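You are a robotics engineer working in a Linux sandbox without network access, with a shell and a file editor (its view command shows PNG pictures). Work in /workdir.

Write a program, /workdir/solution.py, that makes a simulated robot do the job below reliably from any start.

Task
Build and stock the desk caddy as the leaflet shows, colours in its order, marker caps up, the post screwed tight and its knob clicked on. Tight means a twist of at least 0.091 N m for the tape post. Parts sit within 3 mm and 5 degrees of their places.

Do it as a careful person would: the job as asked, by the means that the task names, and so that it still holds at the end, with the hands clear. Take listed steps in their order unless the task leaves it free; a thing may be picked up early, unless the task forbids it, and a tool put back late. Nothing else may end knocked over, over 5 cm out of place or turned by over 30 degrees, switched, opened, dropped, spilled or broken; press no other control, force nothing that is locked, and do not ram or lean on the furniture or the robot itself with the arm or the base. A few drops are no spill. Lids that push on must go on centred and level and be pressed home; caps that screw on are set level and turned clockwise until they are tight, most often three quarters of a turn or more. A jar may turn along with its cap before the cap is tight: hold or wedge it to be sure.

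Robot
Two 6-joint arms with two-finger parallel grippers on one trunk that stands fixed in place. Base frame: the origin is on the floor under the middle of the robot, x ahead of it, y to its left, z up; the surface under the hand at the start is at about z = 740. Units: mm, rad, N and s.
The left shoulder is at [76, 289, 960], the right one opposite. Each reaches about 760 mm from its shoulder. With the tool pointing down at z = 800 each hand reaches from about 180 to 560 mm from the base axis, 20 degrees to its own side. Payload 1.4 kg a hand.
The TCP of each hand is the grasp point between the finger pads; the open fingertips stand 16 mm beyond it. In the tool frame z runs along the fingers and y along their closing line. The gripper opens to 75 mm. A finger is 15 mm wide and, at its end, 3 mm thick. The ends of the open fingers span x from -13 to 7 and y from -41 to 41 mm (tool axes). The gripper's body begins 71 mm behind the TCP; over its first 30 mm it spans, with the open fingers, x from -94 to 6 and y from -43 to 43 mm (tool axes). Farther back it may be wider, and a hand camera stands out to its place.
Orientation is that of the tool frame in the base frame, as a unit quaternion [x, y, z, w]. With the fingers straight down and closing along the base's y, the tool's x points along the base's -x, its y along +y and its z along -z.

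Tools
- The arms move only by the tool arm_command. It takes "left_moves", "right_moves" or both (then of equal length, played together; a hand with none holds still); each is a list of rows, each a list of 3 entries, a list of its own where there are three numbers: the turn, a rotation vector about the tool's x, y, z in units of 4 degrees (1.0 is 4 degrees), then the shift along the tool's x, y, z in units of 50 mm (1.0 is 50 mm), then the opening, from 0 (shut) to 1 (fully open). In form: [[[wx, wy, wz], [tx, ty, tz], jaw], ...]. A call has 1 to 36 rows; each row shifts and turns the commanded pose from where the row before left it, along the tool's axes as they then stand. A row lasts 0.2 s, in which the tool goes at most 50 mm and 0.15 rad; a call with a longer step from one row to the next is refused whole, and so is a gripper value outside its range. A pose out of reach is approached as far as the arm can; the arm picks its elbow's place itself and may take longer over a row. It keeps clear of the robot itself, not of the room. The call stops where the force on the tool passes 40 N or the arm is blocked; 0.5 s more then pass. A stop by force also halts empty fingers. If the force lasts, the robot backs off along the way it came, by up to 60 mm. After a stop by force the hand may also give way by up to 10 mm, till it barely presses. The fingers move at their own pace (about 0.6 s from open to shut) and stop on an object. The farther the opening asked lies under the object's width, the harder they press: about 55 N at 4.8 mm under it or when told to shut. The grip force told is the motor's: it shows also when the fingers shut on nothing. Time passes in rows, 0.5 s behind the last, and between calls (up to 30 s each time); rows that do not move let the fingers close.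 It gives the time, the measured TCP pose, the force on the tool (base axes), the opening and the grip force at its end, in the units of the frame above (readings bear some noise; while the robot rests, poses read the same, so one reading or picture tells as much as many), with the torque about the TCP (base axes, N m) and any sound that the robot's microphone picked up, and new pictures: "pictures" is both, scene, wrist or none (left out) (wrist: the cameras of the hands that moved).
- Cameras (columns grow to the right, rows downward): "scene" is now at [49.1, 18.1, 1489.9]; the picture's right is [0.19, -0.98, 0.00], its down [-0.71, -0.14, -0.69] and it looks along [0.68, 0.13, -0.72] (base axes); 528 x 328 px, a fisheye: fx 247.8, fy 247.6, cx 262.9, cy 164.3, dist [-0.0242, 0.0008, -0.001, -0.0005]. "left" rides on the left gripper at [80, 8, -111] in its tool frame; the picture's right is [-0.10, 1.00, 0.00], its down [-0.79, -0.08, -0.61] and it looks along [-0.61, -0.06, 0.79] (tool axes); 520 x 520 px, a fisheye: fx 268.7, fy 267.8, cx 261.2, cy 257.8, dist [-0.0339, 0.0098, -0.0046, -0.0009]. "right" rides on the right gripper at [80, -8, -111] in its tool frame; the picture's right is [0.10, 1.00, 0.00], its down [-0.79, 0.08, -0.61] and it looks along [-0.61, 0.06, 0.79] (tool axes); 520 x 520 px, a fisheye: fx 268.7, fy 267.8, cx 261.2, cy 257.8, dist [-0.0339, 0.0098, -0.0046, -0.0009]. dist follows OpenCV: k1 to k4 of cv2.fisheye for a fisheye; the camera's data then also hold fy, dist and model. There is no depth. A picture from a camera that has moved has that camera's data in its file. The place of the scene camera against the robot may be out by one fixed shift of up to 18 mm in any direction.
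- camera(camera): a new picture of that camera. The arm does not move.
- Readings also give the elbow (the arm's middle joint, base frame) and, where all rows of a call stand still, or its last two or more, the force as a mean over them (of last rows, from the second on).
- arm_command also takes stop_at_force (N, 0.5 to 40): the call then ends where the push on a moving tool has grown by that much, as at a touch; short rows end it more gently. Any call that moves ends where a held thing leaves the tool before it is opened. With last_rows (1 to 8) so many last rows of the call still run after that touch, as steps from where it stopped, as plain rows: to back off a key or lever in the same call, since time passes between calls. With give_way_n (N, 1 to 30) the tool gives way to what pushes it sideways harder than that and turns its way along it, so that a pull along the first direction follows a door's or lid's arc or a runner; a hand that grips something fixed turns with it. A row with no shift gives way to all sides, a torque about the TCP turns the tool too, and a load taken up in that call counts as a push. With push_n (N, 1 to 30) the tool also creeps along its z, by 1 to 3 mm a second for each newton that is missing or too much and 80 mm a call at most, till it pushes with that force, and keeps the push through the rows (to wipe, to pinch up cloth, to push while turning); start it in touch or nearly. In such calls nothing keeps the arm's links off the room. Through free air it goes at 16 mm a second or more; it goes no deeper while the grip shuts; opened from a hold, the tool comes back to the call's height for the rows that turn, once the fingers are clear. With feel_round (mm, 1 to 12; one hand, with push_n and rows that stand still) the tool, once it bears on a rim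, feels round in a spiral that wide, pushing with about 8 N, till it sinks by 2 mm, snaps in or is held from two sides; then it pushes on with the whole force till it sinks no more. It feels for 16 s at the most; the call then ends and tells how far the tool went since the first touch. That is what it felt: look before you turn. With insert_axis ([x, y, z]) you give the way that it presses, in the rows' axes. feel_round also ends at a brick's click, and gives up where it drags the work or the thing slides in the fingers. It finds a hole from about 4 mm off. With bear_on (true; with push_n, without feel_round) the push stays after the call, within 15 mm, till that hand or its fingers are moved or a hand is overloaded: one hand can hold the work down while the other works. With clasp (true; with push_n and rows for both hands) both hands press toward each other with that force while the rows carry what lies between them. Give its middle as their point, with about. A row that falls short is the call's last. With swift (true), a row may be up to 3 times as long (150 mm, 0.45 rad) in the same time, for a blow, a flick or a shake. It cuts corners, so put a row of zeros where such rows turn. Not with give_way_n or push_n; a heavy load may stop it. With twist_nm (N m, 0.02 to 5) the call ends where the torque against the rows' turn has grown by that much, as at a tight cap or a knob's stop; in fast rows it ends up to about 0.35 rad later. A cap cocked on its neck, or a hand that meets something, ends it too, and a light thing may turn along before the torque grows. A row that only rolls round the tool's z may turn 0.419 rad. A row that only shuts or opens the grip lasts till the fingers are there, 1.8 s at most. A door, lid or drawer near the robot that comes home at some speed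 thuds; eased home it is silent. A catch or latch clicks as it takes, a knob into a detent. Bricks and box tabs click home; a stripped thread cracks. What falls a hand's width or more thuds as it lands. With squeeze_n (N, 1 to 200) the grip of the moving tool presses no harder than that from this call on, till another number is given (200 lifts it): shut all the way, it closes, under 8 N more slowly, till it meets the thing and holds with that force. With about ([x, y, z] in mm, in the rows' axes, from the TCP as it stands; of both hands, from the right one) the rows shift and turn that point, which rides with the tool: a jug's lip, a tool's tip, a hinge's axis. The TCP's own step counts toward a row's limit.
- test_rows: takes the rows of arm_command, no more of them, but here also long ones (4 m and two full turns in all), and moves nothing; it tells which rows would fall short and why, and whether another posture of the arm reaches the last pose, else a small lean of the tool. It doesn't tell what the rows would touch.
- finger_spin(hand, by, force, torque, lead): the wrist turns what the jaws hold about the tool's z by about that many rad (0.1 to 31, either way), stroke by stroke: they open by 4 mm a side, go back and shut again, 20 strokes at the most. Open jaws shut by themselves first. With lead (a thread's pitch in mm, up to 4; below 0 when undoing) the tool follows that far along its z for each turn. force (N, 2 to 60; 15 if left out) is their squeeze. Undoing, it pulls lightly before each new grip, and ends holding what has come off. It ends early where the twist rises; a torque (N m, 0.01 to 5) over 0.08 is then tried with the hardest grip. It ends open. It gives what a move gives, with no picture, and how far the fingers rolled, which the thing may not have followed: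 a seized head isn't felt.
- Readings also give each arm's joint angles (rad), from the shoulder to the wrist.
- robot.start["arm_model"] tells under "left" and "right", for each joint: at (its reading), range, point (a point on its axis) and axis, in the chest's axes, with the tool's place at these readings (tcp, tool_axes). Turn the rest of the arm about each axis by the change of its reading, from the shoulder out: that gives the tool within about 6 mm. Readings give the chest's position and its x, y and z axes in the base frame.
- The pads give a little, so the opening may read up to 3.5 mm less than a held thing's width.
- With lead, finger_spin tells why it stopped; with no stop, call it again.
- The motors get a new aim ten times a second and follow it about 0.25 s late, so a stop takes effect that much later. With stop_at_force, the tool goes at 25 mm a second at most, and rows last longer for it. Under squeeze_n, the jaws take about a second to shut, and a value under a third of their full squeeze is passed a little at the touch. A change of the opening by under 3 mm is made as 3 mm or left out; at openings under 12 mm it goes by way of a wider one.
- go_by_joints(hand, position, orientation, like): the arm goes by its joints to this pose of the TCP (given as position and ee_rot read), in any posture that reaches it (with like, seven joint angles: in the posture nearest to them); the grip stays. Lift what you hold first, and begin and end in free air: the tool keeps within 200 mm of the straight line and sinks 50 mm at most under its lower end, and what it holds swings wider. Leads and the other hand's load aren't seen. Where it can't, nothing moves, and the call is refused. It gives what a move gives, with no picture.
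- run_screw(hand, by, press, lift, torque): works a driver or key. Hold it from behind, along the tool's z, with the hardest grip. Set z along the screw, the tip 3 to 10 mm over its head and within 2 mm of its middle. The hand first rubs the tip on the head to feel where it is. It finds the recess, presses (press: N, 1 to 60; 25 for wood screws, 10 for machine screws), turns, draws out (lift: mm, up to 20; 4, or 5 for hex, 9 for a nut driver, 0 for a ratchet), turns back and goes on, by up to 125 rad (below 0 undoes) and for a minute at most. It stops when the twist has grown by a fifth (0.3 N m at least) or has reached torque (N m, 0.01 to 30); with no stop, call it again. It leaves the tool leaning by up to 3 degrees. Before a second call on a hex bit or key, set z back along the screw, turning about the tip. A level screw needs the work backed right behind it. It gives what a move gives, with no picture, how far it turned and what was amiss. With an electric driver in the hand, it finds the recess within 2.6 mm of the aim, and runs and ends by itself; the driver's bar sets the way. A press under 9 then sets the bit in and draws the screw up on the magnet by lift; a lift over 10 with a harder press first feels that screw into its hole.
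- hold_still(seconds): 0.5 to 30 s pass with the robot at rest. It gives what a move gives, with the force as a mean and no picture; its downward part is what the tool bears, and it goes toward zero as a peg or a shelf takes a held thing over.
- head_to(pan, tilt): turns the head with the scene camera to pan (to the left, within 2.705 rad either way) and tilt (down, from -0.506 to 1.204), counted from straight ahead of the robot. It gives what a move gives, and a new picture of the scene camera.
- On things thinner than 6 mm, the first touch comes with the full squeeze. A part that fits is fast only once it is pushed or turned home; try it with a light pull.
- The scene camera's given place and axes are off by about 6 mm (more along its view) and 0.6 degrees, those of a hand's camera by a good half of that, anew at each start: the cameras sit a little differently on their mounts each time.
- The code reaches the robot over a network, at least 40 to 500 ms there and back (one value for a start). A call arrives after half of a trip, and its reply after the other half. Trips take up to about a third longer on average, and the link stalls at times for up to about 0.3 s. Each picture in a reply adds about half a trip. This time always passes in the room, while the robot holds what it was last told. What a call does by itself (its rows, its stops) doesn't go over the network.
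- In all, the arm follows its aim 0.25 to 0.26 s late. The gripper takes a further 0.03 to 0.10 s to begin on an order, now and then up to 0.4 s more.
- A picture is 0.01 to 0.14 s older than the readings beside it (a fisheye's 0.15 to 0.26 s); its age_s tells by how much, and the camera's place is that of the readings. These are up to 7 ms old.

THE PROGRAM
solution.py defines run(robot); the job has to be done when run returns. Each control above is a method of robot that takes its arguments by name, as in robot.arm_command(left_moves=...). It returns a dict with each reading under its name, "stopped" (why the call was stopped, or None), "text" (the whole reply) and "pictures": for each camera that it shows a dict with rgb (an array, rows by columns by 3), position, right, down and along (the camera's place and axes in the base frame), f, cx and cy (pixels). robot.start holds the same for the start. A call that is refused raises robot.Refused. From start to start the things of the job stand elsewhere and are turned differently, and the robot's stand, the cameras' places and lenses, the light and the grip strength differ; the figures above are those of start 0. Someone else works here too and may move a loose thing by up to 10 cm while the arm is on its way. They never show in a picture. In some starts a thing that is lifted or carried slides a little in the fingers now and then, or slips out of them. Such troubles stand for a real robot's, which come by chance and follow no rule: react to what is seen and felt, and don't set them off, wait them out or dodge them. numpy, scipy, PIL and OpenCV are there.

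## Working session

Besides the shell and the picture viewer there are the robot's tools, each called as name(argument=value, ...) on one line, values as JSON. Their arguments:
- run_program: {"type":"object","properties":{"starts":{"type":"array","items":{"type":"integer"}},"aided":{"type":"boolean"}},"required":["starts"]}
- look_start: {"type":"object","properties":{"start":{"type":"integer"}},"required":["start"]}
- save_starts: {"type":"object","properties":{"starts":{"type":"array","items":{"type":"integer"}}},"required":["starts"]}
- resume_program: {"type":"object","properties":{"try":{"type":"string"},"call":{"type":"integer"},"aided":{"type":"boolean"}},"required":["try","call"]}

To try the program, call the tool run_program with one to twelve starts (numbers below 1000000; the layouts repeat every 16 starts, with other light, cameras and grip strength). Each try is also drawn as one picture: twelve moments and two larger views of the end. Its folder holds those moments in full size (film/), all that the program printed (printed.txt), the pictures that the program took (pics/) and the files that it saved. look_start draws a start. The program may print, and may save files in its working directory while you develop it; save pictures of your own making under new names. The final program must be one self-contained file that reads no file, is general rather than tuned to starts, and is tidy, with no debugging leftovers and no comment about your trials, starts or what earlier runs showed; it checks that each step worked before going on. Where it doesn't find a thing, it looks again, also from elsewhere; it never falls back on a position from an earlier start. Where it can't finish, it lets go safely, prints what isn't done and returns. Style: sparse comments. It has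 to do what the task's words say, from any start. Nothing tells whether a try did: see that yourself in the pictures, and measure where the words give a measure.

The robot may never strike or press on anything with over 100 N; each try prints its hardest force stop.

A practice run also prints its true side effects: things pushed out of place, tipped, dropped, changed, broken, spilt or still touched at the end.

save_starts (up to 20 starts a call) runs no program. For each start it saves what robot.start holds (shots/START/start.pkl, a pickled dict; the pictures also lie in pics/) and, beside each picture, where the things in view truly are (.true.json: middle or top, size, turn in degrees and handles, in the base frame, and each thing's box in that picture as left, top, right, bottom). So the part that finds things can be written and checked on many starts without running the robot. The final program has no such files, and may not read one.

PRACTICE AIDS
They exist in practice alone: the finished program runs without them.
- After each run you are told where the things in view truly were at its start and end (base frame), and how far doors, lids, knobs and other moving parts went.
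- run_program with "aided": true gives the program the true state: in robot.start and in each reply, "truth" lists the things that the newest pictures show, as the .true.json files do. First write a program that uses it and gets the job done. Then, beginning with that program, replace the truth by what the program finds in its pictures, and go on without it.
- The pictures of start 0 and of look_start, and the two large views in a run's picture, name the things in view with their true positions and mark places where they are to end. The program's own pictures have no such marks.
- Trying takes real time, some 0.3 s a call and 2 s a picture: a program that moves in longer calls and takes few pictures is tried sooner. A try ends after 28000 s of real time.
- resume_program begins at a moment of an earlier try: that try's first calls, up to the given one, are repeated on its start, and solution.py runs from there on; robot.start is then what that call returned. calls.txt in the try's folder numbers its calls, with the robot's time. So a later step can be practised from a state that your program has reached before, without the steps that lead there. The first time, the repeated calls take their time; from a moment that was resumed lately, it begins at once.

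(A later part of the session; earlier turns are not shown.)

```bash
cd /workdir; grep python /tmp/top.log | awk '$2=="agent"{print $6, $11}' | sort -n | tail -2; for s in 4 5 7 8 9 10 11 13; do echo == $s $(stat -c %y runs/035_start$s/log.txt | cut -c12-19); grep -E "TROUBLE|STOPPED|SHORT|doubts|find again|seek|check |ODD" runs/035_start$s/log.txt | cut -c1-170 | head -24; done
```

```text
402144 0:44.96
406984 0:40.92
== 4 17:10:48
[104] TROUBLE the cross wall does not sit right
[121] TROUBLE the cross wall does not go in
[134] TROUBLE the cross wall is held up
[171] TROUBLE the cross wall does not go in
[186] TROUBLE the cross wall is held up
[199] TROUBLE the cross wall is held up
[212] TROUBLE the cross wall is held up
[222] TROUBLE the cross wall is held up
[235] TROUBLE the cross wall is held up
[249] TROUBLE the cross wall does not go in
[263] TROUBLE the cross wall does not go in
[277] TROUBLE the cross wall does not go in
[291] TROUBLE the cross wall does not go in
[305] TROUBLE the cross wall does not go in
[319] TROUBLE the cross wall does not go in
[333] TROUBLE the cross wall does not go in
== 5 17:19:11
[57] TROUBLE the long wall does not sit right
[212] TROUBLE the plate does not sit right
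[544] ODD {'heard': 'snap'}
[698] doubts []
[705] SHORT (-60.7 -84.7 146.3 -55.7 -27.6 -20.6)
[705] TROUBLE the left hand can't get out of the way
== 7 17:01:05
[53] TROUBLE the long wall does not sit right
[87]   seek load 5 <e0.82 c0.01 s0.38 n125> (-0.2 0.0 -0.1 -0.0 -0.3 0.0)
[87]   seek load 12 <e0.39 c0.50 s0.34 n102> (-26.9 -0.1 8.5 -1.4 12.4 -0.7)
[87] TROUBLE the long wall has slid in the fingers
[92]   seek load 5 <e0.58 c0.50 s0.40 n144> (24.4 0.3 -0.2 1.4 -11.7 0.8)
[92] TROUBLE the long wall has slid in the fingers
[103]   seek load 5 <e0.78 c0.04 s0.38 n121> (-0.3 -0.0 -0.2 -0.0 -0.3 0.1)
[103]   seek load 12 <e0.40 c0.50 s0.27 n48> (-10.0 -1.2 -0.0 -2.9 33.2 0.3)
[103] TROUBLE the long wall has slid in the fingers
[105] TROUBLE no hand can bring the long wall
[107] TROUBLE no hand can bring the long wall
[109] TROUBLE no hand can bring the long wall
[111] TROUBLE no hand can bring the long wall
[111] TROUBLE no hand can bring the long wall
[111] TROUBLE no hand can bring the long wall
[111] TROUBLE there is no place for the long wall
[111] TROUBLE there is no place for the long wall
[111] TROUBLE there is no place for the long wall
[111] TROUBLE there is no place for the long wall
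[111] TROUBLE there is no place for the long wall
[111] TROUBLE there is no place for the long wall
[111] TROUBLE there is no place for the long wall
[111] TROUBLE there is no place for the long wall
[111] TROUBLE there is no place for the long wall
== 8 17:00:32
[46] ODD {'stopped in row 14 (right hand)': 'the held thing left the tool; the commanded pose is now the measured one'}
[46] STOPPED stopped in row 14 (right hand): the held thing left the tool; the commanded pose is now the measured one
[46] TROUBLE the long wall has slipped out of the hand
[64] find again long wall (0.0) False
[93] find again long wall (0.2) (-0.7 0.0 0.7 262.3 -0.7 -0.0 -0.7 648.9 0.0 -1.0 0.0 742.5)
[118] TROUBLE no hand can bring the long wall
[121] TROUBLE no hand can bring the long wall
[124] TROUBLE no hand can bring the long wall
[127] TROUBLE no hand can bring the long wall
[130] TROUBLE no hand can bring the long wall
[133] TROUBLE no hand can bring the long wall
[136] TROUBLE no hand can bring the long wall
[139] TROUBLE no hand can bring the long wall
[142] TROUBLE no hand can bring the long wall
== 9 17:22:42
[238] TROUBLE the post does not sit right
[637] ODD {'heard': 'snap'}
[786] doubts []
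== 10 17:28:44
[105] TROUBLE the long wall does not sit right
[295] TROUBLE the post is held up
[305] TROUBLE the post is held up
[316]   seek load 5 None (-0.0 -0.0 0.0 0.0 -0.0 -0.0)
[316]   seek load 12 None (-0.0 -0.0 0.0 0.0 -0.0 -0.0)
[682] ODD {'heard': 'snap'}
[693] TROUBLE the yellow memo is not where it was
[698] SHORT (297.1 -353.0 500.4 -326.9 306.8 -141.5)
[698] TROUBLE the right hand was stopped on its way
[703] SHORT (296.9 -346.1 484.4 -312.1 307.8 -143.8)
[703] TROUBLE the right hand was stopped on its way
[708] SHORT (85.6 -624.2 796.2 -592.3 29.8 -686.5)
[708] TROUBLE the right hand was stopped on its way
[716] SHORT (159.7 -58.5 221.5 -185.6 258.5 1167.5)
[716] TROUBLE the right hand was stopped on its way
[721] SHORT (104.2 -406.5 637.2 -554.1 168.3 651.7)
[721] TROUBLE the right hand was stopped on its way
[726] SHORT (163.5 -53.5 203.4 -168.5 259.2 1132.5)
[726] TROUBLE the right hand was stopped on its way
[731] SHORT (104.8 -399.5 628.8 -540.5 168.8 626.1)
[731] TROUBLE the right hand was stopped on its way
[749] find again yellow memo (0.3) (-1.0 -0.1 0.0 201.5 0.1 -1.0 0.0 104.3 0.0 0.0 1.0 740.0)
[876] TROUBLE the blue marker does not sit right
[888] TROUBLE the blue marker is held up
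== 11 17:07:06
[186] TROUBLE the cross wall does not sit right
[219] TROUBLE the base is not where it was
[224] SHORT (39.0 11.2 170.3 -155.0 -77.1 16.3)
[224] TROUBLE the right hand was stopped on its way
[230] SHORT (-43.6 14.9 -7.3 2.8 76.7 -18.7)
[230] TROUBLE the right hand was stopped on its way
[243] SHORT (26.2 -0.5 -2.9 -1.2 50.0 79.1)
[243] TROUBLE the right hand was stopped on its way
[254] SHORT (25.9 25.8 1.2 -18.0 50.1 82.1)
[254] TROUBLE the right hand was stopped on its way
[265] SHORT (25.6 21.7 9.0 -26.4 49.8 81.0)
[265] TROUBLE the right hand was stopped on its way
[286] find again base (0.3) (-0.1 1.0 0.0 528.8 -1.0 -0.1 0.0 -20.7 0.0 0.0 1.0 740.0)
[291] TROUBLE the base is not where it was
[309] find again base (0.3) (-0.1 1.0 0.0 530.3 -1.0 -0.1 0.0 -21.0 0.0 0.0 1.0 740.0)
[309] TROUBLE no hand can bring the plate
[312] TROUBLE the base is not where it was
== 13 17:22:47
[214] TROUBLE the plate does not go in
[228] TROUBLE the plate does not go in
[244] TROUBLE the plate does not go in
[618] ODD {'heard': 'snap'}
[674]   seek load 5 None (0.0 0.0 -0.0 0.0 -0.0 -0.0)
[674]   seek load 12 None (0.0 0.0 -0.0 0.0 -0.0 -0.0)
[766] doubts []
```

```bash
cd /workdir; awk -F'[][]' '$2>=28 && $2<=135' runs/035_start4/log.txt | grep -v -E "settle|width" | cut -c1-150
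```

```text
[33] find memo (46.2 37.3)
[33] find knob (58.9)
[33] find post (37.4)
[33] find roll (54.4 41.5 38.8 38.0)
[33] leaflet {'roll': (['purple', 'orange', 'black', 'white'], np.float64(0.778482157687346)), 'memo': (['yellow', 'pink'], np.float64(4.5822681691249
[33] === checkpoint 0
[34] plan long wall left 1.65 lean 20.00 (0.6 0.0 50.4) None
[37]   sight long wall <e0.87 c0.83 s0.80 n251>
[39]   sight long wall <e0.75 c0.75 s0.79 n246>
[41]   at grasp (0.2 1.1 0.9 -0.0 0.1 -0.0)
[47]   sight base <e0.97 c0.63 s0.74 n491>
[47]   approach <e0.72 c0.50 s0.59 n187> (-1.3 -2.2 11.5 -0.3 0.4 -0.2) grip (-0.6 -0.0 0.1 -0.2 -0.6 -0.1)
[49]   sight base <e0.96 c0.59 s0.70 n470>
[49]   approach <e0.70 c0.71 s0.57 n182> (-0.1 -1.9 -2.4 -0.4 0.4 -0.3) grip (-0.6 -0.1 0.3 -0.1 -0.6 -0.1)
[50]   ready (-0.1 -1.2 -2.1 -0.3 0.3 -0.1)
[51]   entry 6.00 (-0.1 -0.3 -0.6) (-5.3 4.2 -0.1)
[52]   level (0.8 -0.2 -1.1 -0.1 -0.1 0.0) force (5.1 -2.2 1.4)
[53]   seen (0.6 0.1 -0.8 -0.3 -0.1 -0.1) force (3.5 -1.6 0.7)
[57]   sight long wall <e0.78 c0.82 s0.82 n256>
[57]   released (-1.5 0.1 0.3 -0.8 0.4 -0.3)
[57] === checkpoint 1
[58] plan long wall left 1.75 lean 10.00 (1.8 0.0 50.7) None
[61]   sight long wall <e0.77 c0.80 s0.84 n263>
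[63]   sight long wall <e0.71 c0.68 s0.82 n259>
[65]   at grasp (0.3 -0.5 1.4 0.1 -0.0 0.1)
[71]   sight base <e0.94 c0.32 s0.40 n249>
[71]   approach <e0.67 c0.73 s0.59 n187> (1.6 -1.6 13.3 0.0 0.0 -0.2) grip (-1.6 -0.1 -0.7 -0.2 -0.2 -0.1)
[73]   sight base <e0.87 c0.34 s0.38 n233>
[73]   approach <e0.64 c0.75 s0.60 n194> (1.0 -1.6 -0.6 -0.0 0.1 -0.1) grip (-1.6 -0.0 -0.6 -0.2 -0.2 -0.1)
[74]   ready (0.3 -0.1 -0.5 0.1 0.0 -0.3)
[75]   entry 6.00 (1.2 -0.1 -0.6) (-3.1 2.2 1.6)
[76]   level (0.1 0.4 -0.8 0.0 0.2 -0.1) force (6.0 -4.2 0.6)
[77]   seen (3.1 0.5 0.2 0.1 -2.2 0.0) force (6.8 -4.4 0.6)
[81]   sight long wall <e0.88 c0.76 s0.85 n266>
[81]   released (-0.3 0.1 0.4 -0.8 0.5 -0.2)
[81] === checkpoint 2
[82] plan cross wall left 1.80 lean 10.00 (-1.2 0.0 61.9) None
[85]   sight cross wall <e0.94 c0.86 s0.68 n96>
[87]   sight cross wall <e0.87 c0.84 s0.67 n94>
[89]   at grasp (-0.4 0.2 -1.2 -0.0 -0.1 -0.0)
[95]   sight base <e0.99 c0.86 s0.67 n495>
[95]   approach <e0.91 c0.89 s0.52 n74> (0.4 -1.5 19.0 -1.3 -0.3 -0.1) grip (-0.2 -0.1 -1.6 0.1 1.0 0.1)
[97]   sight base <e0.98 c0.88 s0.66 n493>
[97]   approach <e0.93 c0.55 s0.54 n76> (-0.2 0.0 3.5 0.4 -0.2 0.0) grip (0.3 -0.1 -2.4 0.2 0.6 0.2)
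[98]   ready (-0.7 -0.8 0.1 -0.0 0.1 0.1)
[99]   entry 50.80 (-1.4 -2.0 40.4) (-6.5 2.8 -0.7)
[101]   entry 25.60 (0.2 -0.1 19.0) (-3.1 3.4 0.1)
[103]   down (-0.7 -0.6 4.5 -0.0 -0.0 0.0) force (3.4 -1.1 6.7)
[104]   seen (-0.0 -1.1 5.0 -0.7 -0.0 0.0) force (2.0 -1.3 6.3)
[104] TROUBLE the cross wall does not sit right
[109]   sight base <e0.99 c0.86 s0.67 n495>
[109]   approach <e0.92 c0.50 s0.57 n80> (-1.6 -5.5 11.7 -3.8 -0.2 -0.6) grip (1.0 -0.2 -2.2 0.7 5.0 0.6)
[111]   sight base <e0.98 c0.85 s0.66 n487>
[111]   approach <e0.78 c0.47 s0.56 n78> (-1.6 -0.4 2.4 0.4 -0.2 0.0) grip (1.1 -0.2 -2.3 0.7 4.8 0.7)
[112]   ready (-1.1 -1.0 2.2 -0.2 0.2 0.1)
[113]   entry 50.80 (-0.9 1.0 56.6) (2.9 -0.3 9.4)
[114]   entry 50.80 (0.7 -0.6 43.5) (0.0 0.2 0.6)
[116]   entry 25.60 (1.2 -1.0 31.2) (-3.8 1.5 6.2)
[117]   entry 25.60 (1.3 -0.9 31.2) (-3.2 1.7 5.9)
[118]   entry 25.60 (0.7 1.6 31.5) (-5.4 0.7 6.7)
[119]   entry 25.60 (0.6 1.6 31.3) (-1.9 0.1 5.9)
[120]   entry 25.60 (0.5 1.8 31.4) (-1.5 -0.6 7.1)
[121]   entry 25.60 (0.6 1.8 31.5) (-5.1 2.0 5.6)
[121] TROUBLE the cross wall does not go in
[126]   sight base <e0.98 c0.86 s0.66 n492>
[126]   approach <e0.94 c0.50 s0.52 n74> (-0.8 4.7 13.9 4.4 0.1 0.1) grip (0.7 -0.2 -3.0 0.5 0.4 0.6)
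[128]   sight base <e0.97 c0.88 s0.66 n490>
[128]   approach <e1.00 c0.50 s0.54 n76> (1.4 -1.7 -0.2 1.0 -0.1 -0.3) grip (1.5 -0.3 -3.3 0.6 -0.7 0.8)
[129]   ready (0.3 -0.7 -1.1 -0.1 -0.0 -0.0)
[130]   entry 50.80 (1.7 1.2 45.6) (1.0 -0.5 1.6)
[132]   entry 25.60 (1.3 0.3 19.4) (-5.3 2.9 -0.6)
[134] TROUBLE the cross wall is held up
```

```bash
cd /workdir/dev/src; sed -n '1,168p' b_parts.py
```

```text
# ---------------------------------------------------------------- parts

TABLE = 740.0
BASE_TOP, GROOVE_FLOOR, GROOVE_X, GROOVE_Y, STUD_X = 13.5, 7.5, -37.3, 25.0, 106.5
WALL_TOP, SLOTS = 56.8, (-81.7, -52.6, -23.6, 81.7)
HOLES = (-32.0, 0.0, 32.0)
RACK_FLOOR, LONG_RACK, CROSS_RACK, MARKER_RACK = 4.0, (-21, 21), (-57, -19, 19, 57), (-46, 0, 46)
POST_RADIUS, POST_LENGTH, POST_FOOT, KNOB_RADIUS = 13.2, 67.0, 1.8, 19.0
ROLL_HEIGHT, MARKER_RADIUS = 15.0, 6.45
LEAFLET_SIZE, LEAFLET_LEAN = (427.0, 304.0), 29.5 * DEG
PALETTES = {"roll": ("black", "orange", "purple", "white"), "memo": ("pink", "yellow"), "marker": ("blue", "green", "red")}
# Where the leaflet's panels draw the parts of a kind, in the order of their places on the caddy.
DRAWN = {
    "roll": [[(-21.8, 131.7), (-21.8, 146.7), (79.8, 135.3), (79.8, 150)]],
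    "memo": [[(18.8, 66.3), (26.8, 64.7)], [(116.8, 46.3), (127.2, 46.3)]],
    "marker": [[(-64.5, 62.3), (-55.8, 61.3), (-47.2, 59.7)], [(36.8, 69.7), (46.5, 68), (55.5, 66)]],
}
UPRIGHT = (X, Z, -Y)
FULL_OPENING = 75.0
CAMERA_SOLIDS = [Solid(corners((70, -22, -134), (104, 22, -99))), Solid(rod((-15, 0, -116), (85, 0, -116), 12))]


def base_shape():
    shape = Shape().box((-141, -48, 0), (141, 48, BASE_TOP))
    for y in (-GROOVE_Y, GROOVE_Y):
        shape.prism(rectangle((GROOVE_X - 94.1, y - 3.1), (GROOVE_X + 94.1, y + 3.1)), 0, BASE_TOP, hole=True)
    shape.lathe([(3, BASE_TOP), (3, 23), (0.8, 26)], STUD_X)
    return shape.paint(grid(np.linspace(-132, 132, 12), (-40, -10, 10, 40), [BASE_TOP]), Z)


def long_wall_shape():
    outline, top = [(-93.5, 0), (93.5, 0), (93.5, WALL_TOP)], WALL_TOP
    for x in SLOTS[::-1]:
        outline += [(x + 4.5, top), (x + 3, top - 1.5), (x + 3, 31.6), (x - 3, 31.6), (x - 3, top - 1.5), (x - 4.5, top)]
    shape = Shape().prism(outline + [(-93.5, top)], -2.5, 2.5, UPRIGHT).fill(corners((-93.5, -2.5, 0), (93.5, 2.5, 31.6)))
    for a, b in zip((-96.5,) + SLOTS, SLOTS + (96.5,)):
        shape.fill(corners((a + 3, -2.5, 30), (b - 3, 2.5, top)))
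    for side in (-1, 1):
        shape.paint(grid((-88, -67, -38, -8, 15, 40, 67, 88), [2.5 * side], (22, 45)), side * Y)
    return shape.paint(grid((-67, -38, -8, 15, 40, 67), [0], [top]), Z)


def cross_wall_shape():
    arch = [(39 * np.cos(a), 51.4 + 14.4 * np.sin(a)) for a in np.linspace(0, np.pi, 19)]
    outline = [(-39, 0)]
    for x in (-GROOVE_Y, GROOVE_Y):
        outline += [(x - 3.05, 0), (x - 3.05, 26), (x + 3.05, 26), (x + 3.05, 0)]
    shape = Shape().prism(outline + [(39, 0)] + arch, -2.5, 2.5, UPRIGHT)
    shape.fill([(x, y, z) for x, z in arch[::2] + [(-39, 26), (39, 26)] for y in (-2.5, 2.5)])
    for a, b in ((-39, -28.05), (-21.95, 21.95), (28.05, 39)):
        shape.fill(corners((a, -2.5, 0), (b, 2.5, 28)))
    for side in (-1, 1):
        shape.paint(grid((-30, -10, 10, 30), [2.5 * side], (36, 52)), side * Y)
    return shape.paint(np.array([(x, 0, z) for x, z in arch[5:14:2]]), Z)


def rack_shape(x, y, z, grooves=(), reach=0.0):
    shape = Shape().box((-x, -y, 0), (x, y, z))
    for at in grooves:
        shape.prism(rectangle((-reach, at - 3), (reach, at + 3)), 0, z, hole=True)
    top = np.r_[grid(np.linspace(5 - x, x - 5, 6), (5 - y, y - 5), [z]), grid((5 - x, x - 5), np.linspace(5 - y, y - 5, 5), [z])]
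    return shape.paint(top, Z)


def plate_shape():
    shape = Shape().box((-49.5, -27.7, 6.3), (49.5, 27.7, 16)).fill(corners((-46, -20, 0), (46, 20, 7)))
    for x in HOLES:
        shape.circle(7.2, 16, 1, x, hole=True)
    return shape.paint(np.r_[grid((-43, -21, 0, 21, 43), (-21, 21), [16]), grid((-16, 16), [0], [16])], Z)


def post_shape():
    r, h = POST_RADIUS, POST_LENGTH
    shape = Shape().lathe([(r - 0.5, POST_FOOT), (r, POST_FOOT + 0.5), (r, h - 3), (r - 2.3, h)]).fill(rod(0 * Z, 3 * Z, 6))
    shape.circle(r - 0.5, POST_FOOT, -1).circle(r - 2.3, h, 1)
    shape.lathe([(3.9, h), (3.9, h + 9), (2.9, h + 10.2)]).circle(2.9, h + 10.2, 1)
    for z in (8, 24, 40, 54):
        shape.paint(r * spokes(10) + z * Z, spokes(10))
    return shape


def knob_shape():
    r = KNOB_RADIUS
    shape = Shape().lathe([(r - 2, 0), (r, 2), (r, 14), (15.2, 20)]).circle(r - 2, 0, -1).circle(15.2, 20, 1)
    return shape.paint(9 * spokes(8) + 20 * Z, Z).paint(r * spokes(8) + 8 * Z, spokes(8))


def roll_shape():
    shape = Shape().cylinder(21, 0, ROLL_HEIGHT).circle(14.4, ROLL_HEIGHT, 1, hole=True)
    return shape.paint(18.8 * spokes(16) + ROLL_HEIGHT * Z, Z).paint(21 * spokes(16) + 7.5 * Z, spokes(16))


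def memo_shape():
    shape = Shape().box((-10.35, -20.8, 0), (10.35, 20.8, 77.8)).paint(grid((-5, 5), (-15, 0, 15), [77.8]), Z)
    for side in (-1, 1):
        shape.paint(grid([10.35 * side], (-14, 14), (10, 40, 68)), side * X)
        shape.paint(grid([0], [20.8 * side], (10, 40, 68)), side * Y)
    return shape


def marker_shape():
    r = MARKER_RADIUS
    shape = Shape().lathe([(r - 0.8, 0), (r, 1), (r, 119.3), (r - 1, 122.3)]).circle(r - 0.8, 0, -1).circle(r - 1, 122.3, 1)
    for z in (44.3, 76.6, 83.3):
        shape.circle(r, z, 0)
    for z in (52, 68, 92, 102, 112):
        shape.paint(r * spokes(10) + z * Z, spokes(10))
    return shape


def leaflet_shape():
    (w, h), (across, up, out) = LEAFLET_SIZE, LEAFLET_PLANE[:3, :3].T
    shape = Shape().prism(rectangle((-w / 2, 0), (w / 2, h)), -0.1, 0, (across, up, out))
    shape.fill(apply(LEAFLET_PLANE, corners((-w / 2, 0, -3), (w / 2, h, 0))))
    return shape.paint(apply(LEAFLET_PLANE, grid(np.linspace(5 - w / 2, w / 2 - 5, 9), np.linspace(5, h - 5, 6), [0])), out)


def finger_shape(side):
    """One finger of the shut hand, in the tool's axes."""
    inner, outer = [(5.3, 0, 16), (7, 0, -2), (6.4, 3.4, -53)], [(6.2, 2.7, 16), (6.2, 7.6, -11.4), (6.5, 22.7, -48.6)]
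    back = [(-3.2, 0, 16), (-15.4, 0, 3.3), (-37.3, 1.5, -21.2)]
    inner, outer, back = (np.array(P, float) * (1, side, 1) for P in (inner, outer, back))
    shape = Shape()
    for P, normal in ((outer, side * Y), (back, -side * Y), (inner, -side * Y)):
        for a, b in zip(P, P[1:]):
            shape.line(a, b, normal, normal if P is back else X)
    shape.line(inner[0], outer[0], X, X, 1.0)
    shape.fill(np.r_[inner[:2], outer[:2], back[:2], np.array([(-3.2, 2.7, 16), (7, 0, -11), (-28, 0, -11), (-28, 6, -11)]) * (1, side, 1)])
    root = [(7, 0, -2), (6.2, 7.6, -11.4), (-28, 0, -11), (-28, 6, -11), (6.5, 4, -60), (6.5, 25, -60), (6.5, 22.7, -48.6), (-70, 4, -60),
            (-62, 25, -60), (-60, 3, -47), (-60, 12, -47)]
    shape.fill(np.array(root) * (1, side, 1))
    return shape.fill(corners((-96, 3 * side, -72), (5, 26 * side, -55)))


def palm_shape():
    shape = Shape().fill(corners((-96, -44, -84), (7, 44, -61))).fill(rod((-44, 0, -80), (-44, 0, -200), 32))
    shape.solids += CAMERA_SOLIDS
    return shape.fill(corners((-96, -18, -104), (-70, 18, -80)))


LEAFLET_PLANE = frame(R=rot(Y, LEAFLET_LEAN) @ np.array([-Y, Z, -X]).T)
SHAPES = {
    "base": base_shape(), "long wall": long_wall_shape(), "cross wall": cross_wall_shape(), "plate": plate_shape(),
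    "post": post_shape(), "knob": knob_shape(), "roll": roll_shape(), "memo": memo_shape(), "marker": marker_shape(),
    "long rack": rack_shape(103, 38, 15.3, LONG_RACK, 94), "cross rack": rack_shape(48.2, 74.2, 15, CROSS_RACK, 39.5),
    "marker rack": rack_shape(69.5, 21.8, 34.3),
    "leaflet": leaflet_shape(), "left finger": finger_shape(-1), "right finger": finger_shape(1), "palm": palm_shape(),
}


def resting(kind, up, period):
    """The pose of a part that rests on the table at the origin with one of its axes up, and the turns to try."""
    shape = SHAPES[kind]
    R = np.eye(3) if up[2] > 0.5 else rot(X, np.pi) if up[2] < -0.5 else rot(np.cross(up, Z), np.pi / 2)
    place = -R @ shape.centre * (1, 1, 0) + (TABLE - (shape.points @ R[2]).min()) * Z
    return frame(place, R), np.arange(0, period + 1e-6, (6 if shape.radius > 80 else 12) * DEG)


USUAL_RESTS = {
    "leaflet": [(frame((0, 0, TABLE)), np.arange(-30, 31, 5) * DEG)], "base": [resting("base", Z, 2 * np.pi)],
    "post": [resting("post", X, 2 * np.pi), resting("post", Z, 0)], "knob": [resting("knob", Z, 0)], "roll": [resting("roll", Z, 0)],
    **{kind: [resting(kind, Z, np.pi)] for kind in ("long rack", "cross rack", "marker rack", "plate", "memo")},
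}
OTHER_RESTS = {
    "long wall": [resting("long wall", up, 2 * np.pi) for up in (Y, -Y)], "cross wall": [resting("cross wall", Y, 2 * np.pi)],
    "plate": [resting("plate", -Z, np.pi), resting("plate", Y, 2 * np.pi)], "marker": [resting("marker", X, 2 * np.pi)],
    "knob": [resting("knob", X, 2 * np.pi)], "roll": [resting("roll", X, np.pi)], "memo": [resting("memo", up, np.pi) for up in (X, Y)],
}
```

```bash
cd /workdir/dev; cat ov.py; cat z.py | head -30; python ov.py 35 s4 97 104 111 128
```

```text
import sys,cv2,numpy as np,glob
d=glob.glob(f'/workdir/runs/{int(sys.argv[1]):03d}_*')[0]
if len(sys.argv)>2 and sys.argv[2][0]=='s': d=glob.glob(f'/workdir/runs/{int(sys.argv[1]):03d}_start{sys.argv.pop(2)[1:]}')[0]
ims=[]
for a in sys.argv[2:]:
    full=a.endswith('f'); im=cv2.imread(f'{d}/ov/{int(a.rstrip("f")):04d}.jpg')
    im=cv2.resize(im,(640,640*im.shape[0]//im.shape[1]),interpolation=cv2.INTER_AREA) if full or im.shape[0]!=1040 else im[260:900,200:840]
    im=np.ascontiguousarray(np.pad(im,((0,640-im.shape[0]),(0,0),(0,0)))); cv2.putText(im,a,(5,20),0,0.7,(0,255,255),2); ims.append(im)
n=min(3,len(ims)) if len(ims)!=4 else 2
while len(ims)%n: ims.append(ims[0]*0)
cv2.imwrite('/workdir/tmp/a.png',np.vstack([np.hstack(ims[i:i+n]) for i in range(0,len(ims),n)]))
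from lib import *
def crop(w,pic,t,half,k,over=True,gam=0.7):
    u=pic.project(t.centre()); box=(u[0]-half,u[1]-half,u[0]+half,u[1]+half)
    return draw(w,pic,[t] if over else [],k=k,box=box,gam=gam)
if __name__=='__main__':
    run,kind,half,k=int(sys.argv[1]),sys.argv[2],int(sys.argv[3]),int(sys.argv[4]); ims=[]
    for c in sys.argv[5:]:
        w,pic=unsnap(run,int(c)); w.look(pic)
        t=min([t for t in w.things if kind in str(t)],key=lambda t:norm(t.centre()-pic.eye)); print(c,t,fmt(t.match),t.centre())
        ims.append(crop(w,pic,t,half,k))
    save(tile(ims,min(4,len(ims))),'../tmp/a.png')
```

View /workdir/tmp/a.png

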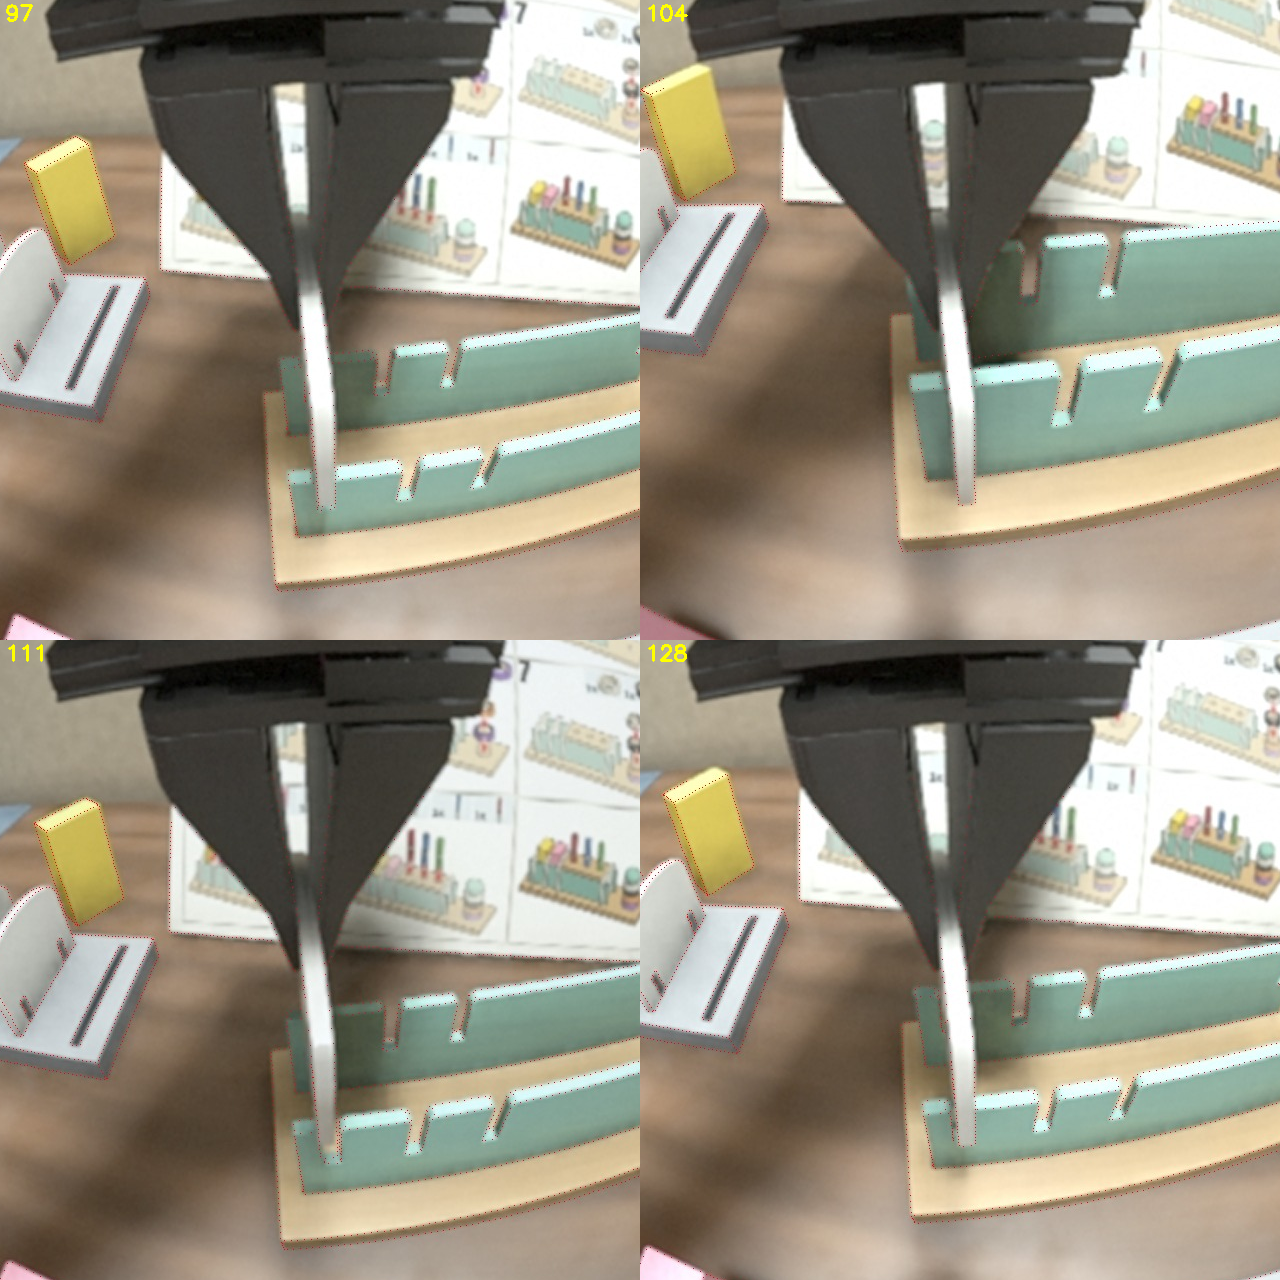

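```bash
cd /workdir; awk -F'[][]' '$2>=135 && $2<=200' runs/035_start4/log.txt | grep -v -E "settle|width|sight base" | cut -c1-150; sed -n '1,279p' dev/src/e_world.py
```

```text
[136] plan cross wall left 2.38 lean 9.31 (0.8 0.3 58.9) (347.8 104.9 744.4)
[139]   sight long rack <e0.97 c0.80 s0.60 n347>
[139]   approach <e0.67 c0.57 s0.54 n76> (4.8 0.4 12.7 0.3 -1.3 0.6) grip (4.3 -0.1 -4.1 0.4 0.3 0.7)
[141]   sight long rack <e0.91 c0.74 s0.61 n353>
[141]   approach <e0.72 c0.43 s0.56 n79> (1.1 0.5 0.6 0.2 0.3 0.1) grip (4.8 0.0 -4.9 0.3 -0.4 0.6)
[142]   ready (0.5 0.5 0.3 0.0 -0.2 -0.0)
[143]   entry 11.30 (0.4 -0.3 5.3) (-1.0 0.5 3.5)
[144]   down (0.3 0.0 5.0 -0.0 0.0 -0.1) force (-1.7 1.6 6.4)
[148]   sight cross wall <e0.88 c0.72 s0.65 n93>
[148]   released (-0.3 0.1 1.0 0.0 -0.2 0.1)
[148] plan cross wall left 1.80 lean 10.00 (-1.2 0.0 61.9) None
[151]   sight cross wall <e0.90 c0.74 s0.68 n96>
[153]   sight cross wall <e0.76 c0.33 s0.67 n94>
[154]   at grasp (0.1 -0.2 0.2 -0.1 -0.1 0.0)
[160]   approach <e0.89 c0.67 s0.51 n72> (2.1 4.0 16.1 1.8 -0.3 -0.1) grip (-3.0 -0.1 -2.1 0.0 -1.3 0.5)
[162]   approach <e0.93 c0.54 s0.51 n72> (1.9 -0.6 1.2 0.0 -0.1 -0.1) grip (-3.0 -0.1 -2.7 -0.0 -1.3 0.6)
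[163]   ready (0.3 -0.1 -1.3 0.1 -0.0 -0.1)
[164]   entry 50.80 (0.7 -0.5 42.9) (-1.6 -0.4 0.7)
[166]   entry 25.60 (1.5 3.6 30.6) (-5.4 2.1 3.9)
[167]   entry 25.60 (1.3 1.3 30.5) (0.2 -0.3 6.9)
[168]   entry 25.60 (0.5 1.6 30.1) (-1.2 0.1 5.1)
[169]   entry 25.60 (0.5 1.8 30.2) (0.1 -0.5 5.9)
[170]   entry 25.60 (0.4 2.2 30.1) (-0.7 0.1 5.1)
[171]   entry 25.60 (0.1 1.9 30.1) (-6.2 2.4 4.4)
[171] TROUBLE the cross wall does not go in
[176]   approach <e0.99 c0.61 s0.51 n72> (0.3 -0.3 12.8 -0.0 -0.3 -0.4) grip (-3.2 -0.2 -3.0 0.3 -1.1 0.7)
[178]   approach <e0.96 c0.56 s0.51 n72> (-0.1 -0.3 0.0 0.1 -0.1 -0.1) grip (-3.1 -0.2 -2.8 0.2 -1.2 0.8)
[179]   ready (-1.0 -1.3 -0.8 -0.2 0.1 -0.1)
[180]   entry 50.80 (1.2 1.0 45.0) (-1.1 0.4 1.5)
[182]   entry 25.60 (1.2 0.6 29.7) (2.3 0.0 6.3)
[183]   entry 25.60 (0.9 0.5 29.7) (-1.8 1.1 6.2)
[184]   entry 25.60 (0.1 0.3 18.8) (-2.4 0.9 0.5)
[186] TROUBLE the cross wall is held up
[191]   approach <e0.98 c0.54 s0.51 n72> (0.2 -1.2 15.3 -1.2 -0.4 0.0) grip (-3.0 -0.3 -2.6 0.3 0.2 0.9)
[193]   approach <e0.95 c0.50 s0.51 n72> (0.7 -0.5 1.8 -0.1 -0.3 -0.3) grip (-2.9 -0.3 -2.5 0.3 0.2 0.9)
[194]   ready (-0.2 0.6 -0.6 0.2 0.0 0.2)
[195]   entry 50.80 (0.3 0.6 46.7) (1.1 -0.6 1.9)
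[197]   entry 25.60 (0.4 -0.1 20.2) (-4.8 1.7 1.2)
[199] TROUBLE the cross wall is held up
# ---------------------------------------------------------------- the estimate of all poses


def loose(xy, z, tilt, yaw):
    """The spread of a pose, in mm and degrees."""
    return np.array([xy, xy, z, tilt * DEG, tilt * DEG, yaw * DEG])


Match = namedtuple("Match", "edges colour share count fits")


class Body:
    """Something with a pose relative to its parent (the room, if there is none)."""

    def __init__(self, world, kind, colour=None, parent=None, local=None, spread=None):
        self.world, self.kind, self.colour = world, kind, colour
        self.parent, self.local = parent, np.eye(4) if local is None else local
        self.at = None if spread is None else world.enrol(self, spread)
        self.known, self.misses, self.match, self.site = local is not None, 0, None, None

    def __str__(self):
        return f"{self.colour} {self.kind}" if self.kind in ("roll", "memo", "marker") else self.kind

    @property
    def shape(self):
        return SHAPES[self.kind]

    def pose(self):
        return self.local if self.parent is None else self.parent.pose() @ self.local

    def centre(self):
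        return apply(self.pose(), self.shape.centre)

    def jacobian(self):
        """How the body moves about the origin with each figure of the estimate."""
        J = np.zeros((6, len(self.world.covariance))) if self.parent is None else self.parent.jacobian()
        if self.at is not None:
            J[:, self.at] += adjoint(frame(self.pose()[:3, 3], None if self.parent is None else self.parent.pose()[:3, :3]))
        return J

    def nudge(self, d):
        self.local = frame(self.local[:3, 3] + d[:3], rot(d[3:], 1.0) @ self.local[:3, :3])

    def put(self, parent, local, spread):
        self.parent, self.local, self.known, self.misses = parent, local, True, 0
        self.world.forget(self.at, 0.0, spread)

    def loosen(self, spread, about=None):
        """Allows for a motion against the parent, about the body's origin or about a point in the parent's axes."""
        root = adjoint(frame(np.zeros(3) if about is None else about - self.local[:3, 3])) * spread
        self.world.covariance[self.at, self.at] += root @ root.T
        return root @ root.T

    def root(self):
        return self.parent.root() if isinstance(self.parent, Body) else self

    def family(self):
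        return [self] + [b for child in self.world.things if child.parent is self for b in child.family()]


class Outline:
    """The edges and colour spots of a body that one picture should show."""

    def __init__(self, body, picture, pose=None):
        self.body, pose = body, body.pose() if pose is None else pose
        eye = apply(inverse(pose), picture.eye)
        points, directions = body.shape.contour(eye)
        stride = max(1, int(norm(eye - body.shape.centre) / 300))
        self.points, self.directions, self.spots = points[::stride], directions[::stride], body.shape.facing_spots(eye)

    def measure(self, picture, pose=None):
        pose = self.body.pose() if pose is None else pose
        W = apply(pose, self.points)
        self.uv, self.flow = picture.flow(W)
        along = picture.project(W + 0.5 * self.directions @ pose[:3, :3].T) - self.uv
        self.normals = unit(along)[:, ::-1] * (-1, 1)
        self.length = np.minimum(2.5 * norm(along), 1)
        self.rows = np.einsum("ni,nij->nj", self.normals, self.flow)
        self.spot_uv, self.spot_flow = picture.flow(apply(pose, self.spots))
        return self

    def judge(self, picture):
        self.measure(picture)
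        offsets, weights = picture.edges_near(self.uv, self.normals, np.full(len(self.uv), 2.0))
        edges = np.average((np.abs(offsets) < 0.9) & (weights > 0.25), weights=self.length + 1e-6)
        colour = picture.likeness(self.body.colour, self.spot_uv).mean() if len(self.spots) >= 3 else 0.5
        return Match(edges, colour, self.share, len(self.points), edges + 0.25 * colour > 0.48)


def climb(picture, outlines, covariance, rng):
    """The small motion, within a spread, that lays outlines best on the picture; and how well edges and colours agree."""
    values, vectors = np.linalg.eigh(covariance)
    root = vectors * np.sqrt(np.maximum(values, 0))
    uv, flow, normals = (np.concatenate([getattr(o, name) for o in outlines]) for name in ("uv", "flow", "normals"))
    some = rng.permutation(len(uv))[:260]
    uv, flow, normals = uv[some], flow[some] @ root, normals[some]
    spots = [(o.body.colour, o.spot_uv, o.spot_flow @ root) for o in outlines if len(o.spots)]
    count = sum(len(s[1]) for s in spots) + 1e-9

    def evidence(z):
        edges = picture.ridge_at(uv + (z @ flow.reshape(-1, 6).T).reshape(len(z), -1, 2), normals)
        colour = sum(picture.likeness(c, p + (z @ f.reshape(-1, 6).T).reshape(len(z), -1, 2)).sum(1) for c, p, f in spots)
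        return edges.mean(1), np.zeros(len(z)) + colour / count

    def merit(z):
        return np.dot((1, 0.4), evidence(z)) - 0.003 * (z * z).sum(1)

    gains, axes = np.linalg.eigh(np.einsum("nij,nik->jk", flow, flow) / len(flow))
    pixels = np.sqrt(np.maximum(gains, 1e-9))
    z = 1.3 * rng.normal(size=(int(np.clip(30 * np.prod(1 + pixels / 2), 100, 6000)), 6))
    z[0] = 0
    z = z[np.argsort(-merit(z))[:4 + len(z) // 250]]
    for step in np.geomspace(2.5, 0.35, 14):
        tries = z[:, None] + (rng.normal(size=(len(z), 14, 6)) * np.minimum(step / pixels, 0.5) * 0.7) @ axes.T
        tries[:, 0] = z
        merits = merit(tries.reshape(-1, 6)).reshape(len(z), -1)
        z = tries[np.arange(len(z)), merits.argmax(1)]
    z = z[merits.max(1).argmax()]
    return (root @ z, *np.ravel(evidence(z[None])))


class World:
    """A Kalman filter over the errors of the arms and cameras and the poses of all things, fed by edges."""

    def __init__(self):
        self.covariance, self.members = np.zeros((0, 0)), []
        self.things, self.arms = [], []
        self.rng = np.random.default_rng(0)

    def enrol(self, member, spread):
        at = slice(len(self.covariance), len(self.covariance) + len(spread))
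        self.covariance = block_diag(self.covariance, np.diag(np.square(spread)))
        self.members.append(member)
        return at

    def forget(self, at, kept, spread):
        self.covariance[at] *= np.reshape(kept, (-1, 1))
        self.covariance[:, at] *= kept
        self.covariance[at, at] += np.diag(np.square(spread))

    def shift(self, change):
        for member in self.members:
            member.nudge(change[member.at])

    def add(self, kind, colour, parent=None, local=None, spread=loose(1, 1, 1, 1)):
        self.things.append(Body(self, kind, colour, parent, local, spread))
        return self.things[-1]

    def present(self):
        return [thing for thing in self.things if thing.known and thing.root().known]

    def blockers(self, picture, without=()):
        """All convex bodies that can hide something: their owner, the body, its pose and a margin."""
        out = [(thing, solid, pose, 0.4) for thing in self.present() if thing not in without
               for pose in [thing.pose()] for solid in thing.shape.solids]
        return out + picture.arms

    def visible(self, picture, W, owners, blockers):
        seen = picture.covers(picture.project(W))
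        sight, distance = unit(W - picture.eye), norm(W - picture.eye)
        for owner, solid, pose, grow in blockers:
            to = apply(pose, solid.centre) - picture.eye
            reach = solid.radius + 2 * grow
            cone = np.sqrt(to @ to - reach ** 2) if to @ to > reach ** 2 else -np.inf
            near = np.flatnonzero(seen & (sight @ to > cone) & (distance > norm(to) - reach))
            if len(near):
                back = inverse(pose)
                margin = np.where(owners[near] == id(owner), -0.3, grow)[:, None]
                seen[near] &= ~solid.hides(apply(back, picture.eye), apply(back, W[near]), margin)
        return seen

    def outlines(self, picture, bodies, blockers=None):
        """What should be seen of some bodies."""
        outlines = [Outline(body, picture) for body in bodies]
        if not outlines:
            return []
        sets = [apply(o.body.pose(), np.r_[o.points, o.spots]) for o in outlines]
        owners = np.concatenate([np.full(len(P), id(o.body)) for P, o in zip(sets, outlines)])
        seen = self.visible(picture, np.concatenate(sets), owners, self.blockers(picture) if blockers is None else blockers)
        for o, keep in zip(outlines, np.split(seen, np.cumsum([len(P) for P in sets]))):
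            n = len(o.points)
            o.share = keep[:n].sum() / max(n, 1)
            o.points, o.directions, o.spots = o.points[keep[:n]], o.directions[keep[:n]], o.spots[keep[n:]]
        return [o.measure(picture) for o in outlines if len(o.points) >= 6]

    def relative(self, picture, outlines):
        camera = picture.camera.jacobian()
        return np.concatenate([o.body.jacobian() - camera for o in outlines])

    def blur(self, outlines, reference):
        """How many pixels each outline may be off against a camera or another body."""
        J = reference.jacobian()
        S = [o.body.jacobian() - J for o in outlines]
        return np.array([np.sqrt(abs(np.mean(((o.rows @ (s @ self.covariance @ s.T)) * o.rows).sum(1)))) for o, s in zip(outlines, S)])

    def rough_fit(self, picture, outlines):
        """Lays outlines on the picture as one rigid group with the first; returns the change of the estimate."""
        S = self.relative(picture, outlines[:1])
        spread = S @ self.covariance @ S.T
        move = climb(picture, outlines, spread, self.rng)[0]
        change = self.covariance @ S.T @ np.linalg.lstsq(spread, move, rcond=1e-14)[0]
        self.shift(change)
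        picture.aim()
        return change

    def fine_fit(self, picture, outlines, change, reaches):
        """Fits outlines to their nearest edges; returns the change of the estimate and its new covariance."""
        S = self.relative(picture, outlines)
        cross = self.covariance @ S.T
        about = [adjoint(frame(apply(o.body.pose(), o.points.mean(0)))) * np.r_[[1] * 3, [0.5 / o.body.shape.radius] * 3]
                 * norm(o.body.centre() - picture.eye) / 2000 for o in outlines]
        slack = block_diag(*[a @ a.T for a in about])
        total = S @ cross + slack
        splits = np.cumsum([len(o.points) for o in outlines])[:-1]
        for reach in reaches:
            uv, normals = np.concatenate([o.measure(picture).uv for o in outlines]), np.concatenate([o.normals for o in outlines])
            found = picture.edges_near(uv, normals, np.full(len(uv), reach))
            offsets, weights = (np.split(a, splits) for a in found)
            step = np.zeros((len(outlines), 6))
            for _ in range(3):
                A, b = [], []
                for o, d, w, s in zip(outlines, offsets, weights, step):
                    w = 3.0 * w * o.length / (1 + ((d - o.rows @ s) / (0.3 * reach)) ** 2) ** 2
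                    A.append(o.rows.T @ (o.rows * w[:, None]))
                    b.append(o.rows.T @ (w * d))
                A = block_diag(*A)
                gain = np.linalg.inv(np.eye(len(A)) + A @ total)
                pull = gain @ (np.concatenate(b) + A @ S @ change)
                step = (total @ pull - S @ change).reshape(-1, 6)
            self.shift(cross @ pull - change)
            change = cross @ pull
            picture.aim()
        covariance = self.covariance - cross @ gain @ A @ cross.T
        return change, (covariance + covariance.T) / 2

    def fit(self, picture, outlines, rough):
        """Takes in what a picture tells of those outlines that it bears out."""
        bodies, change = [o.body for o in outlines], np.zeros(len(self.covariance))
        if rough:
            change = self.rough_fit(picture, outlines)
            outlines = self.outlines(picture, bodies)
        good, reaches = outlines, (3.5, 2.5, 2, 2)
        while good:
            change, covariance = self.fine_fit(picture, good, change, reaches)
            for o in outlines:
                o.body.match = o.judge(picture)
            kept = [o for o in good if o.body.match.fits]
            if len(kept) == len(good):
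                self.covariance = covariance
                return
            good, reaches = kept, (2.5, 2)
        self.shift(-change)
        picture.aim()

    def look(self, picture):
        """Updates the estimate from a picture; each thing's match then tells how well it was seen there."""
        fingers = [finger for arm in self.arms if arm.camera is picture.camera and not arm.held and arm.width > 25 for finger in arm.fingers]
        for body in self.things + fingers:
            body.match = None
        picture.arms = [entry for arm in self.arms for entry in arm.blockers(picture)]
        waiting = self.present() + fingers
        outlines = self.outlines(picture, waiting)
        while outlines:
            blur = self.blur(outlines, picture.camera)
            first = np.argmax([np.sqrt(len(o.points)) / max(b, 1) for o, b in zip(outlines, blur)])
            outlines.insert(0, outlines.pop(first))
            carrier = outlines[0].body.root().parent
            close = self.blur(outlines, outlines[0].body) < (2.5 if blur[first] > 1.2 else 1.2)
            group = [o for o, near in zip(outlines, close) if near and o.body.root().parent is carrier]
            self.fit(picture, group, blur[first] > 1.2)
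            waiting = [o.body for o in outlines if o not in group]
            outlines = self.outlines(picture, waiting)

    def seek(self, picture, body, spread, about=None):
        """Looks for a body in a wider spread, which is taken back if it is not there either."""
        added = body.loosen(spread, about)
        self.look(picture)
        if not (body.match and body.match.fits):
            self.covariance[body.at, body.at] -= added
```

```bash
cd /workdir; awk -F'[][]' '$2>=34 && $2<=47' runs/035_start8/log.txt | grep -v -E "settle" | cut -c1-150; sed -n '44,47p' runs/035_start8/calls.txt | cut -c1-250; echo; awk -F'[][]' '$2>=45 && $2<=93' runs/035_start7/log.txt | grep -v -E "settle|width|sight base" | cut -c1-150; ls runs/035_start8/film; cd dev; python ov.py 35 s8 43 64f
```

```text
[34] plan long wall right 1.71 lean 10.00 (4.2 0.0 50.7) None
[37]   sight long wall <e0.82 c0.58 s0.83 n262>
[39]   sight long wall <e0.79 c0.32 s0.83 n260>
[41]   at grasp (0.9 -0.2 1.2 -0.0 0.2 0.1)
[42]   width 4.00 grip 53.20
[44]   held <e0.87 c0.32 s0.50 n159> width 4.00 (-1.5 0.1 -0.5 0.2 -0.3 0.1)
[46] ODD {'stopped in row 14 (right hand)': 'the held thing left the tool; the commanded pose is now the measured one'}
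[46] STOPPED stopped in row 14 (right hand): the held thing left the tool; the commanded pose is now the measured one
[46] TROUBLE the long wall has slipped out of the hand
44 126.8 s arm_command
45 127.9 s go_by_joints
46 131.8 s arm_command
47 132.7 s arm_command

[47]   approach <e0.85 c0.50 s0.48 n116> (2.3 1.7 15.5 0.3 -0.7 -0.0) grip (-1.8 0.0 0.8 0.1 1.0 -0.1)
[49]   approach <e0.90 c0.50 s0.48 n113> (0.9 -1.1 -1.1 -0.3 -0.2 -0.2) grip (-1.8 0.0 0.7 0.1 0.9 -0.1)
[50]   ready (-0.1 1.4 2.7 0.4 0.1 0.3)
[51]   entry 6.00 (-1.0 0.7 2.9) (0.5 0.5 -0.4)
[52]   level (-1.7 2.0 4.7 0.2 0.1 0.2) force (-9.0 -0.4 2.6)
[53]   seen (0.3 2.9 5.7 0.2 -0.4 -0.1) force (-9.2 -2.1 2.4)
[53] TROUBLE the long wall does not sit right
[58]   approach <e0.92 c0.50 s0.48 n116> (-1.0 -2.5 9.3 -0.6 0.2 0.3) grip (-2.0 0.1 0.3 0.1 1.3 -0.1)
[60]   approach <e0.93 c0.50 s0.48 n112> (-0.1 -1.4 -1.0 -0.5 -0.2 -0.1) grip (-2.0 0.1 0.4 0.1 1.3 -0.2)
[61]   ready (-0.5 0.1 -2.2 0.0 -0.0 -0.1)
[62]   entry 6.00 (-1.5 -1.5 -3.4) (-2.4 -0.1 0.3)
[63]   level (-0.3 -0.4 -2.1 -0.0 -0.1 -0.1) force (-3.9 -0.1 1.6)
[64]   seen (-0.5 0.4 -0.2 -0.1 0.2 -0.2) force (-4.4 0.8 1.0)
[68]   sight long wall <e0.71 c0.34 s0.72 n241>
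[68]   released (0.1 -0.0 -1.8 -0.3 -0.3 -0.0)
[68] === checkpoint 1
[69] plan long wall right 1.53 lean 30.00 (6.5 0.0 49.9) None
[72]   sight long wall <e0.78 c0.38 s0.79 n241>
[74]   sight long wall <e0.77 c0.24 s0.78 n245>
[75]   at grasp (0.4 -0.6 -0.4 0.1 0.1 0.0)
[81]   approach <e0.89 c0.50 s0.43 n137> (3.3 0.1 12.9 -0.1 -0.8 -0.1) grip (-0.9 0.0 1.5 0.1 0.5 -0.0)
[83]   approach <e0.90 c0.22 s0.46 n149> (0.4 -0.0 -0.2 -0.1 -0.1 0.0) grip (-0.9 0.1 1.3 0.1 0.4 -0.0)
[84]   ready (-0.2 -0.5 -1.7 -0.1 0.1 -0.1)
[85]   entry 6.00 (0.9 0.7 -0.5) (-4.3 -1.2 0.6)
[86]   level (1.0 0.3 -2.4 0.2 -0.4 0.0) force (-7.8 -2.5 0.0)
[87]   seek load 5 <e0.82 c0.01 s0.38 n125> (-0.2 0.0 -0.1 -0.0 -0.3 0.0)
[87]   seek load 12 <e0.39 c0.50 s0.34 n102> (-26.9 -0.1 8.5 -1.4 12.4 -0.7)
[87] TROUBLE the long wall has slid in the fingers
[92]   seek load 5 <e0.58 c0.50 s0.40 n144> (24.4 0.3 -0.2 1.4 -11.7 0.8)
[92] TROUBLE the long wall has slid in the fingers
00_0s.png
01_36s.png
02_52s.png
03_75s.png
04_128s.png
05_157s.png
06_182s.png
07_225s.png
08_285s.png
09_315s.png
10_326s.png
11_345s.png[ WARN:0@0.009] global loadsave.cpp:275 findDecoder imread_('/workdir/runs/035_start8/ov/0043.jpg'): can't open/read file: check file path/integrity
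Traceback (most recent call last):
  File "/workdir/dev/ov.py", line 7, in <module>
    im=cv2.resize(im,(640,640*im.shape[0]//im.shape[1]),interpolation=cv2.INTER_AREA) if full or im.shape[0]!=1040 else im[260:900,200:840]
                                                                                                 ^^^^^^^^
AttributeError: 'NoneType' object has no attribute 'shape'
```

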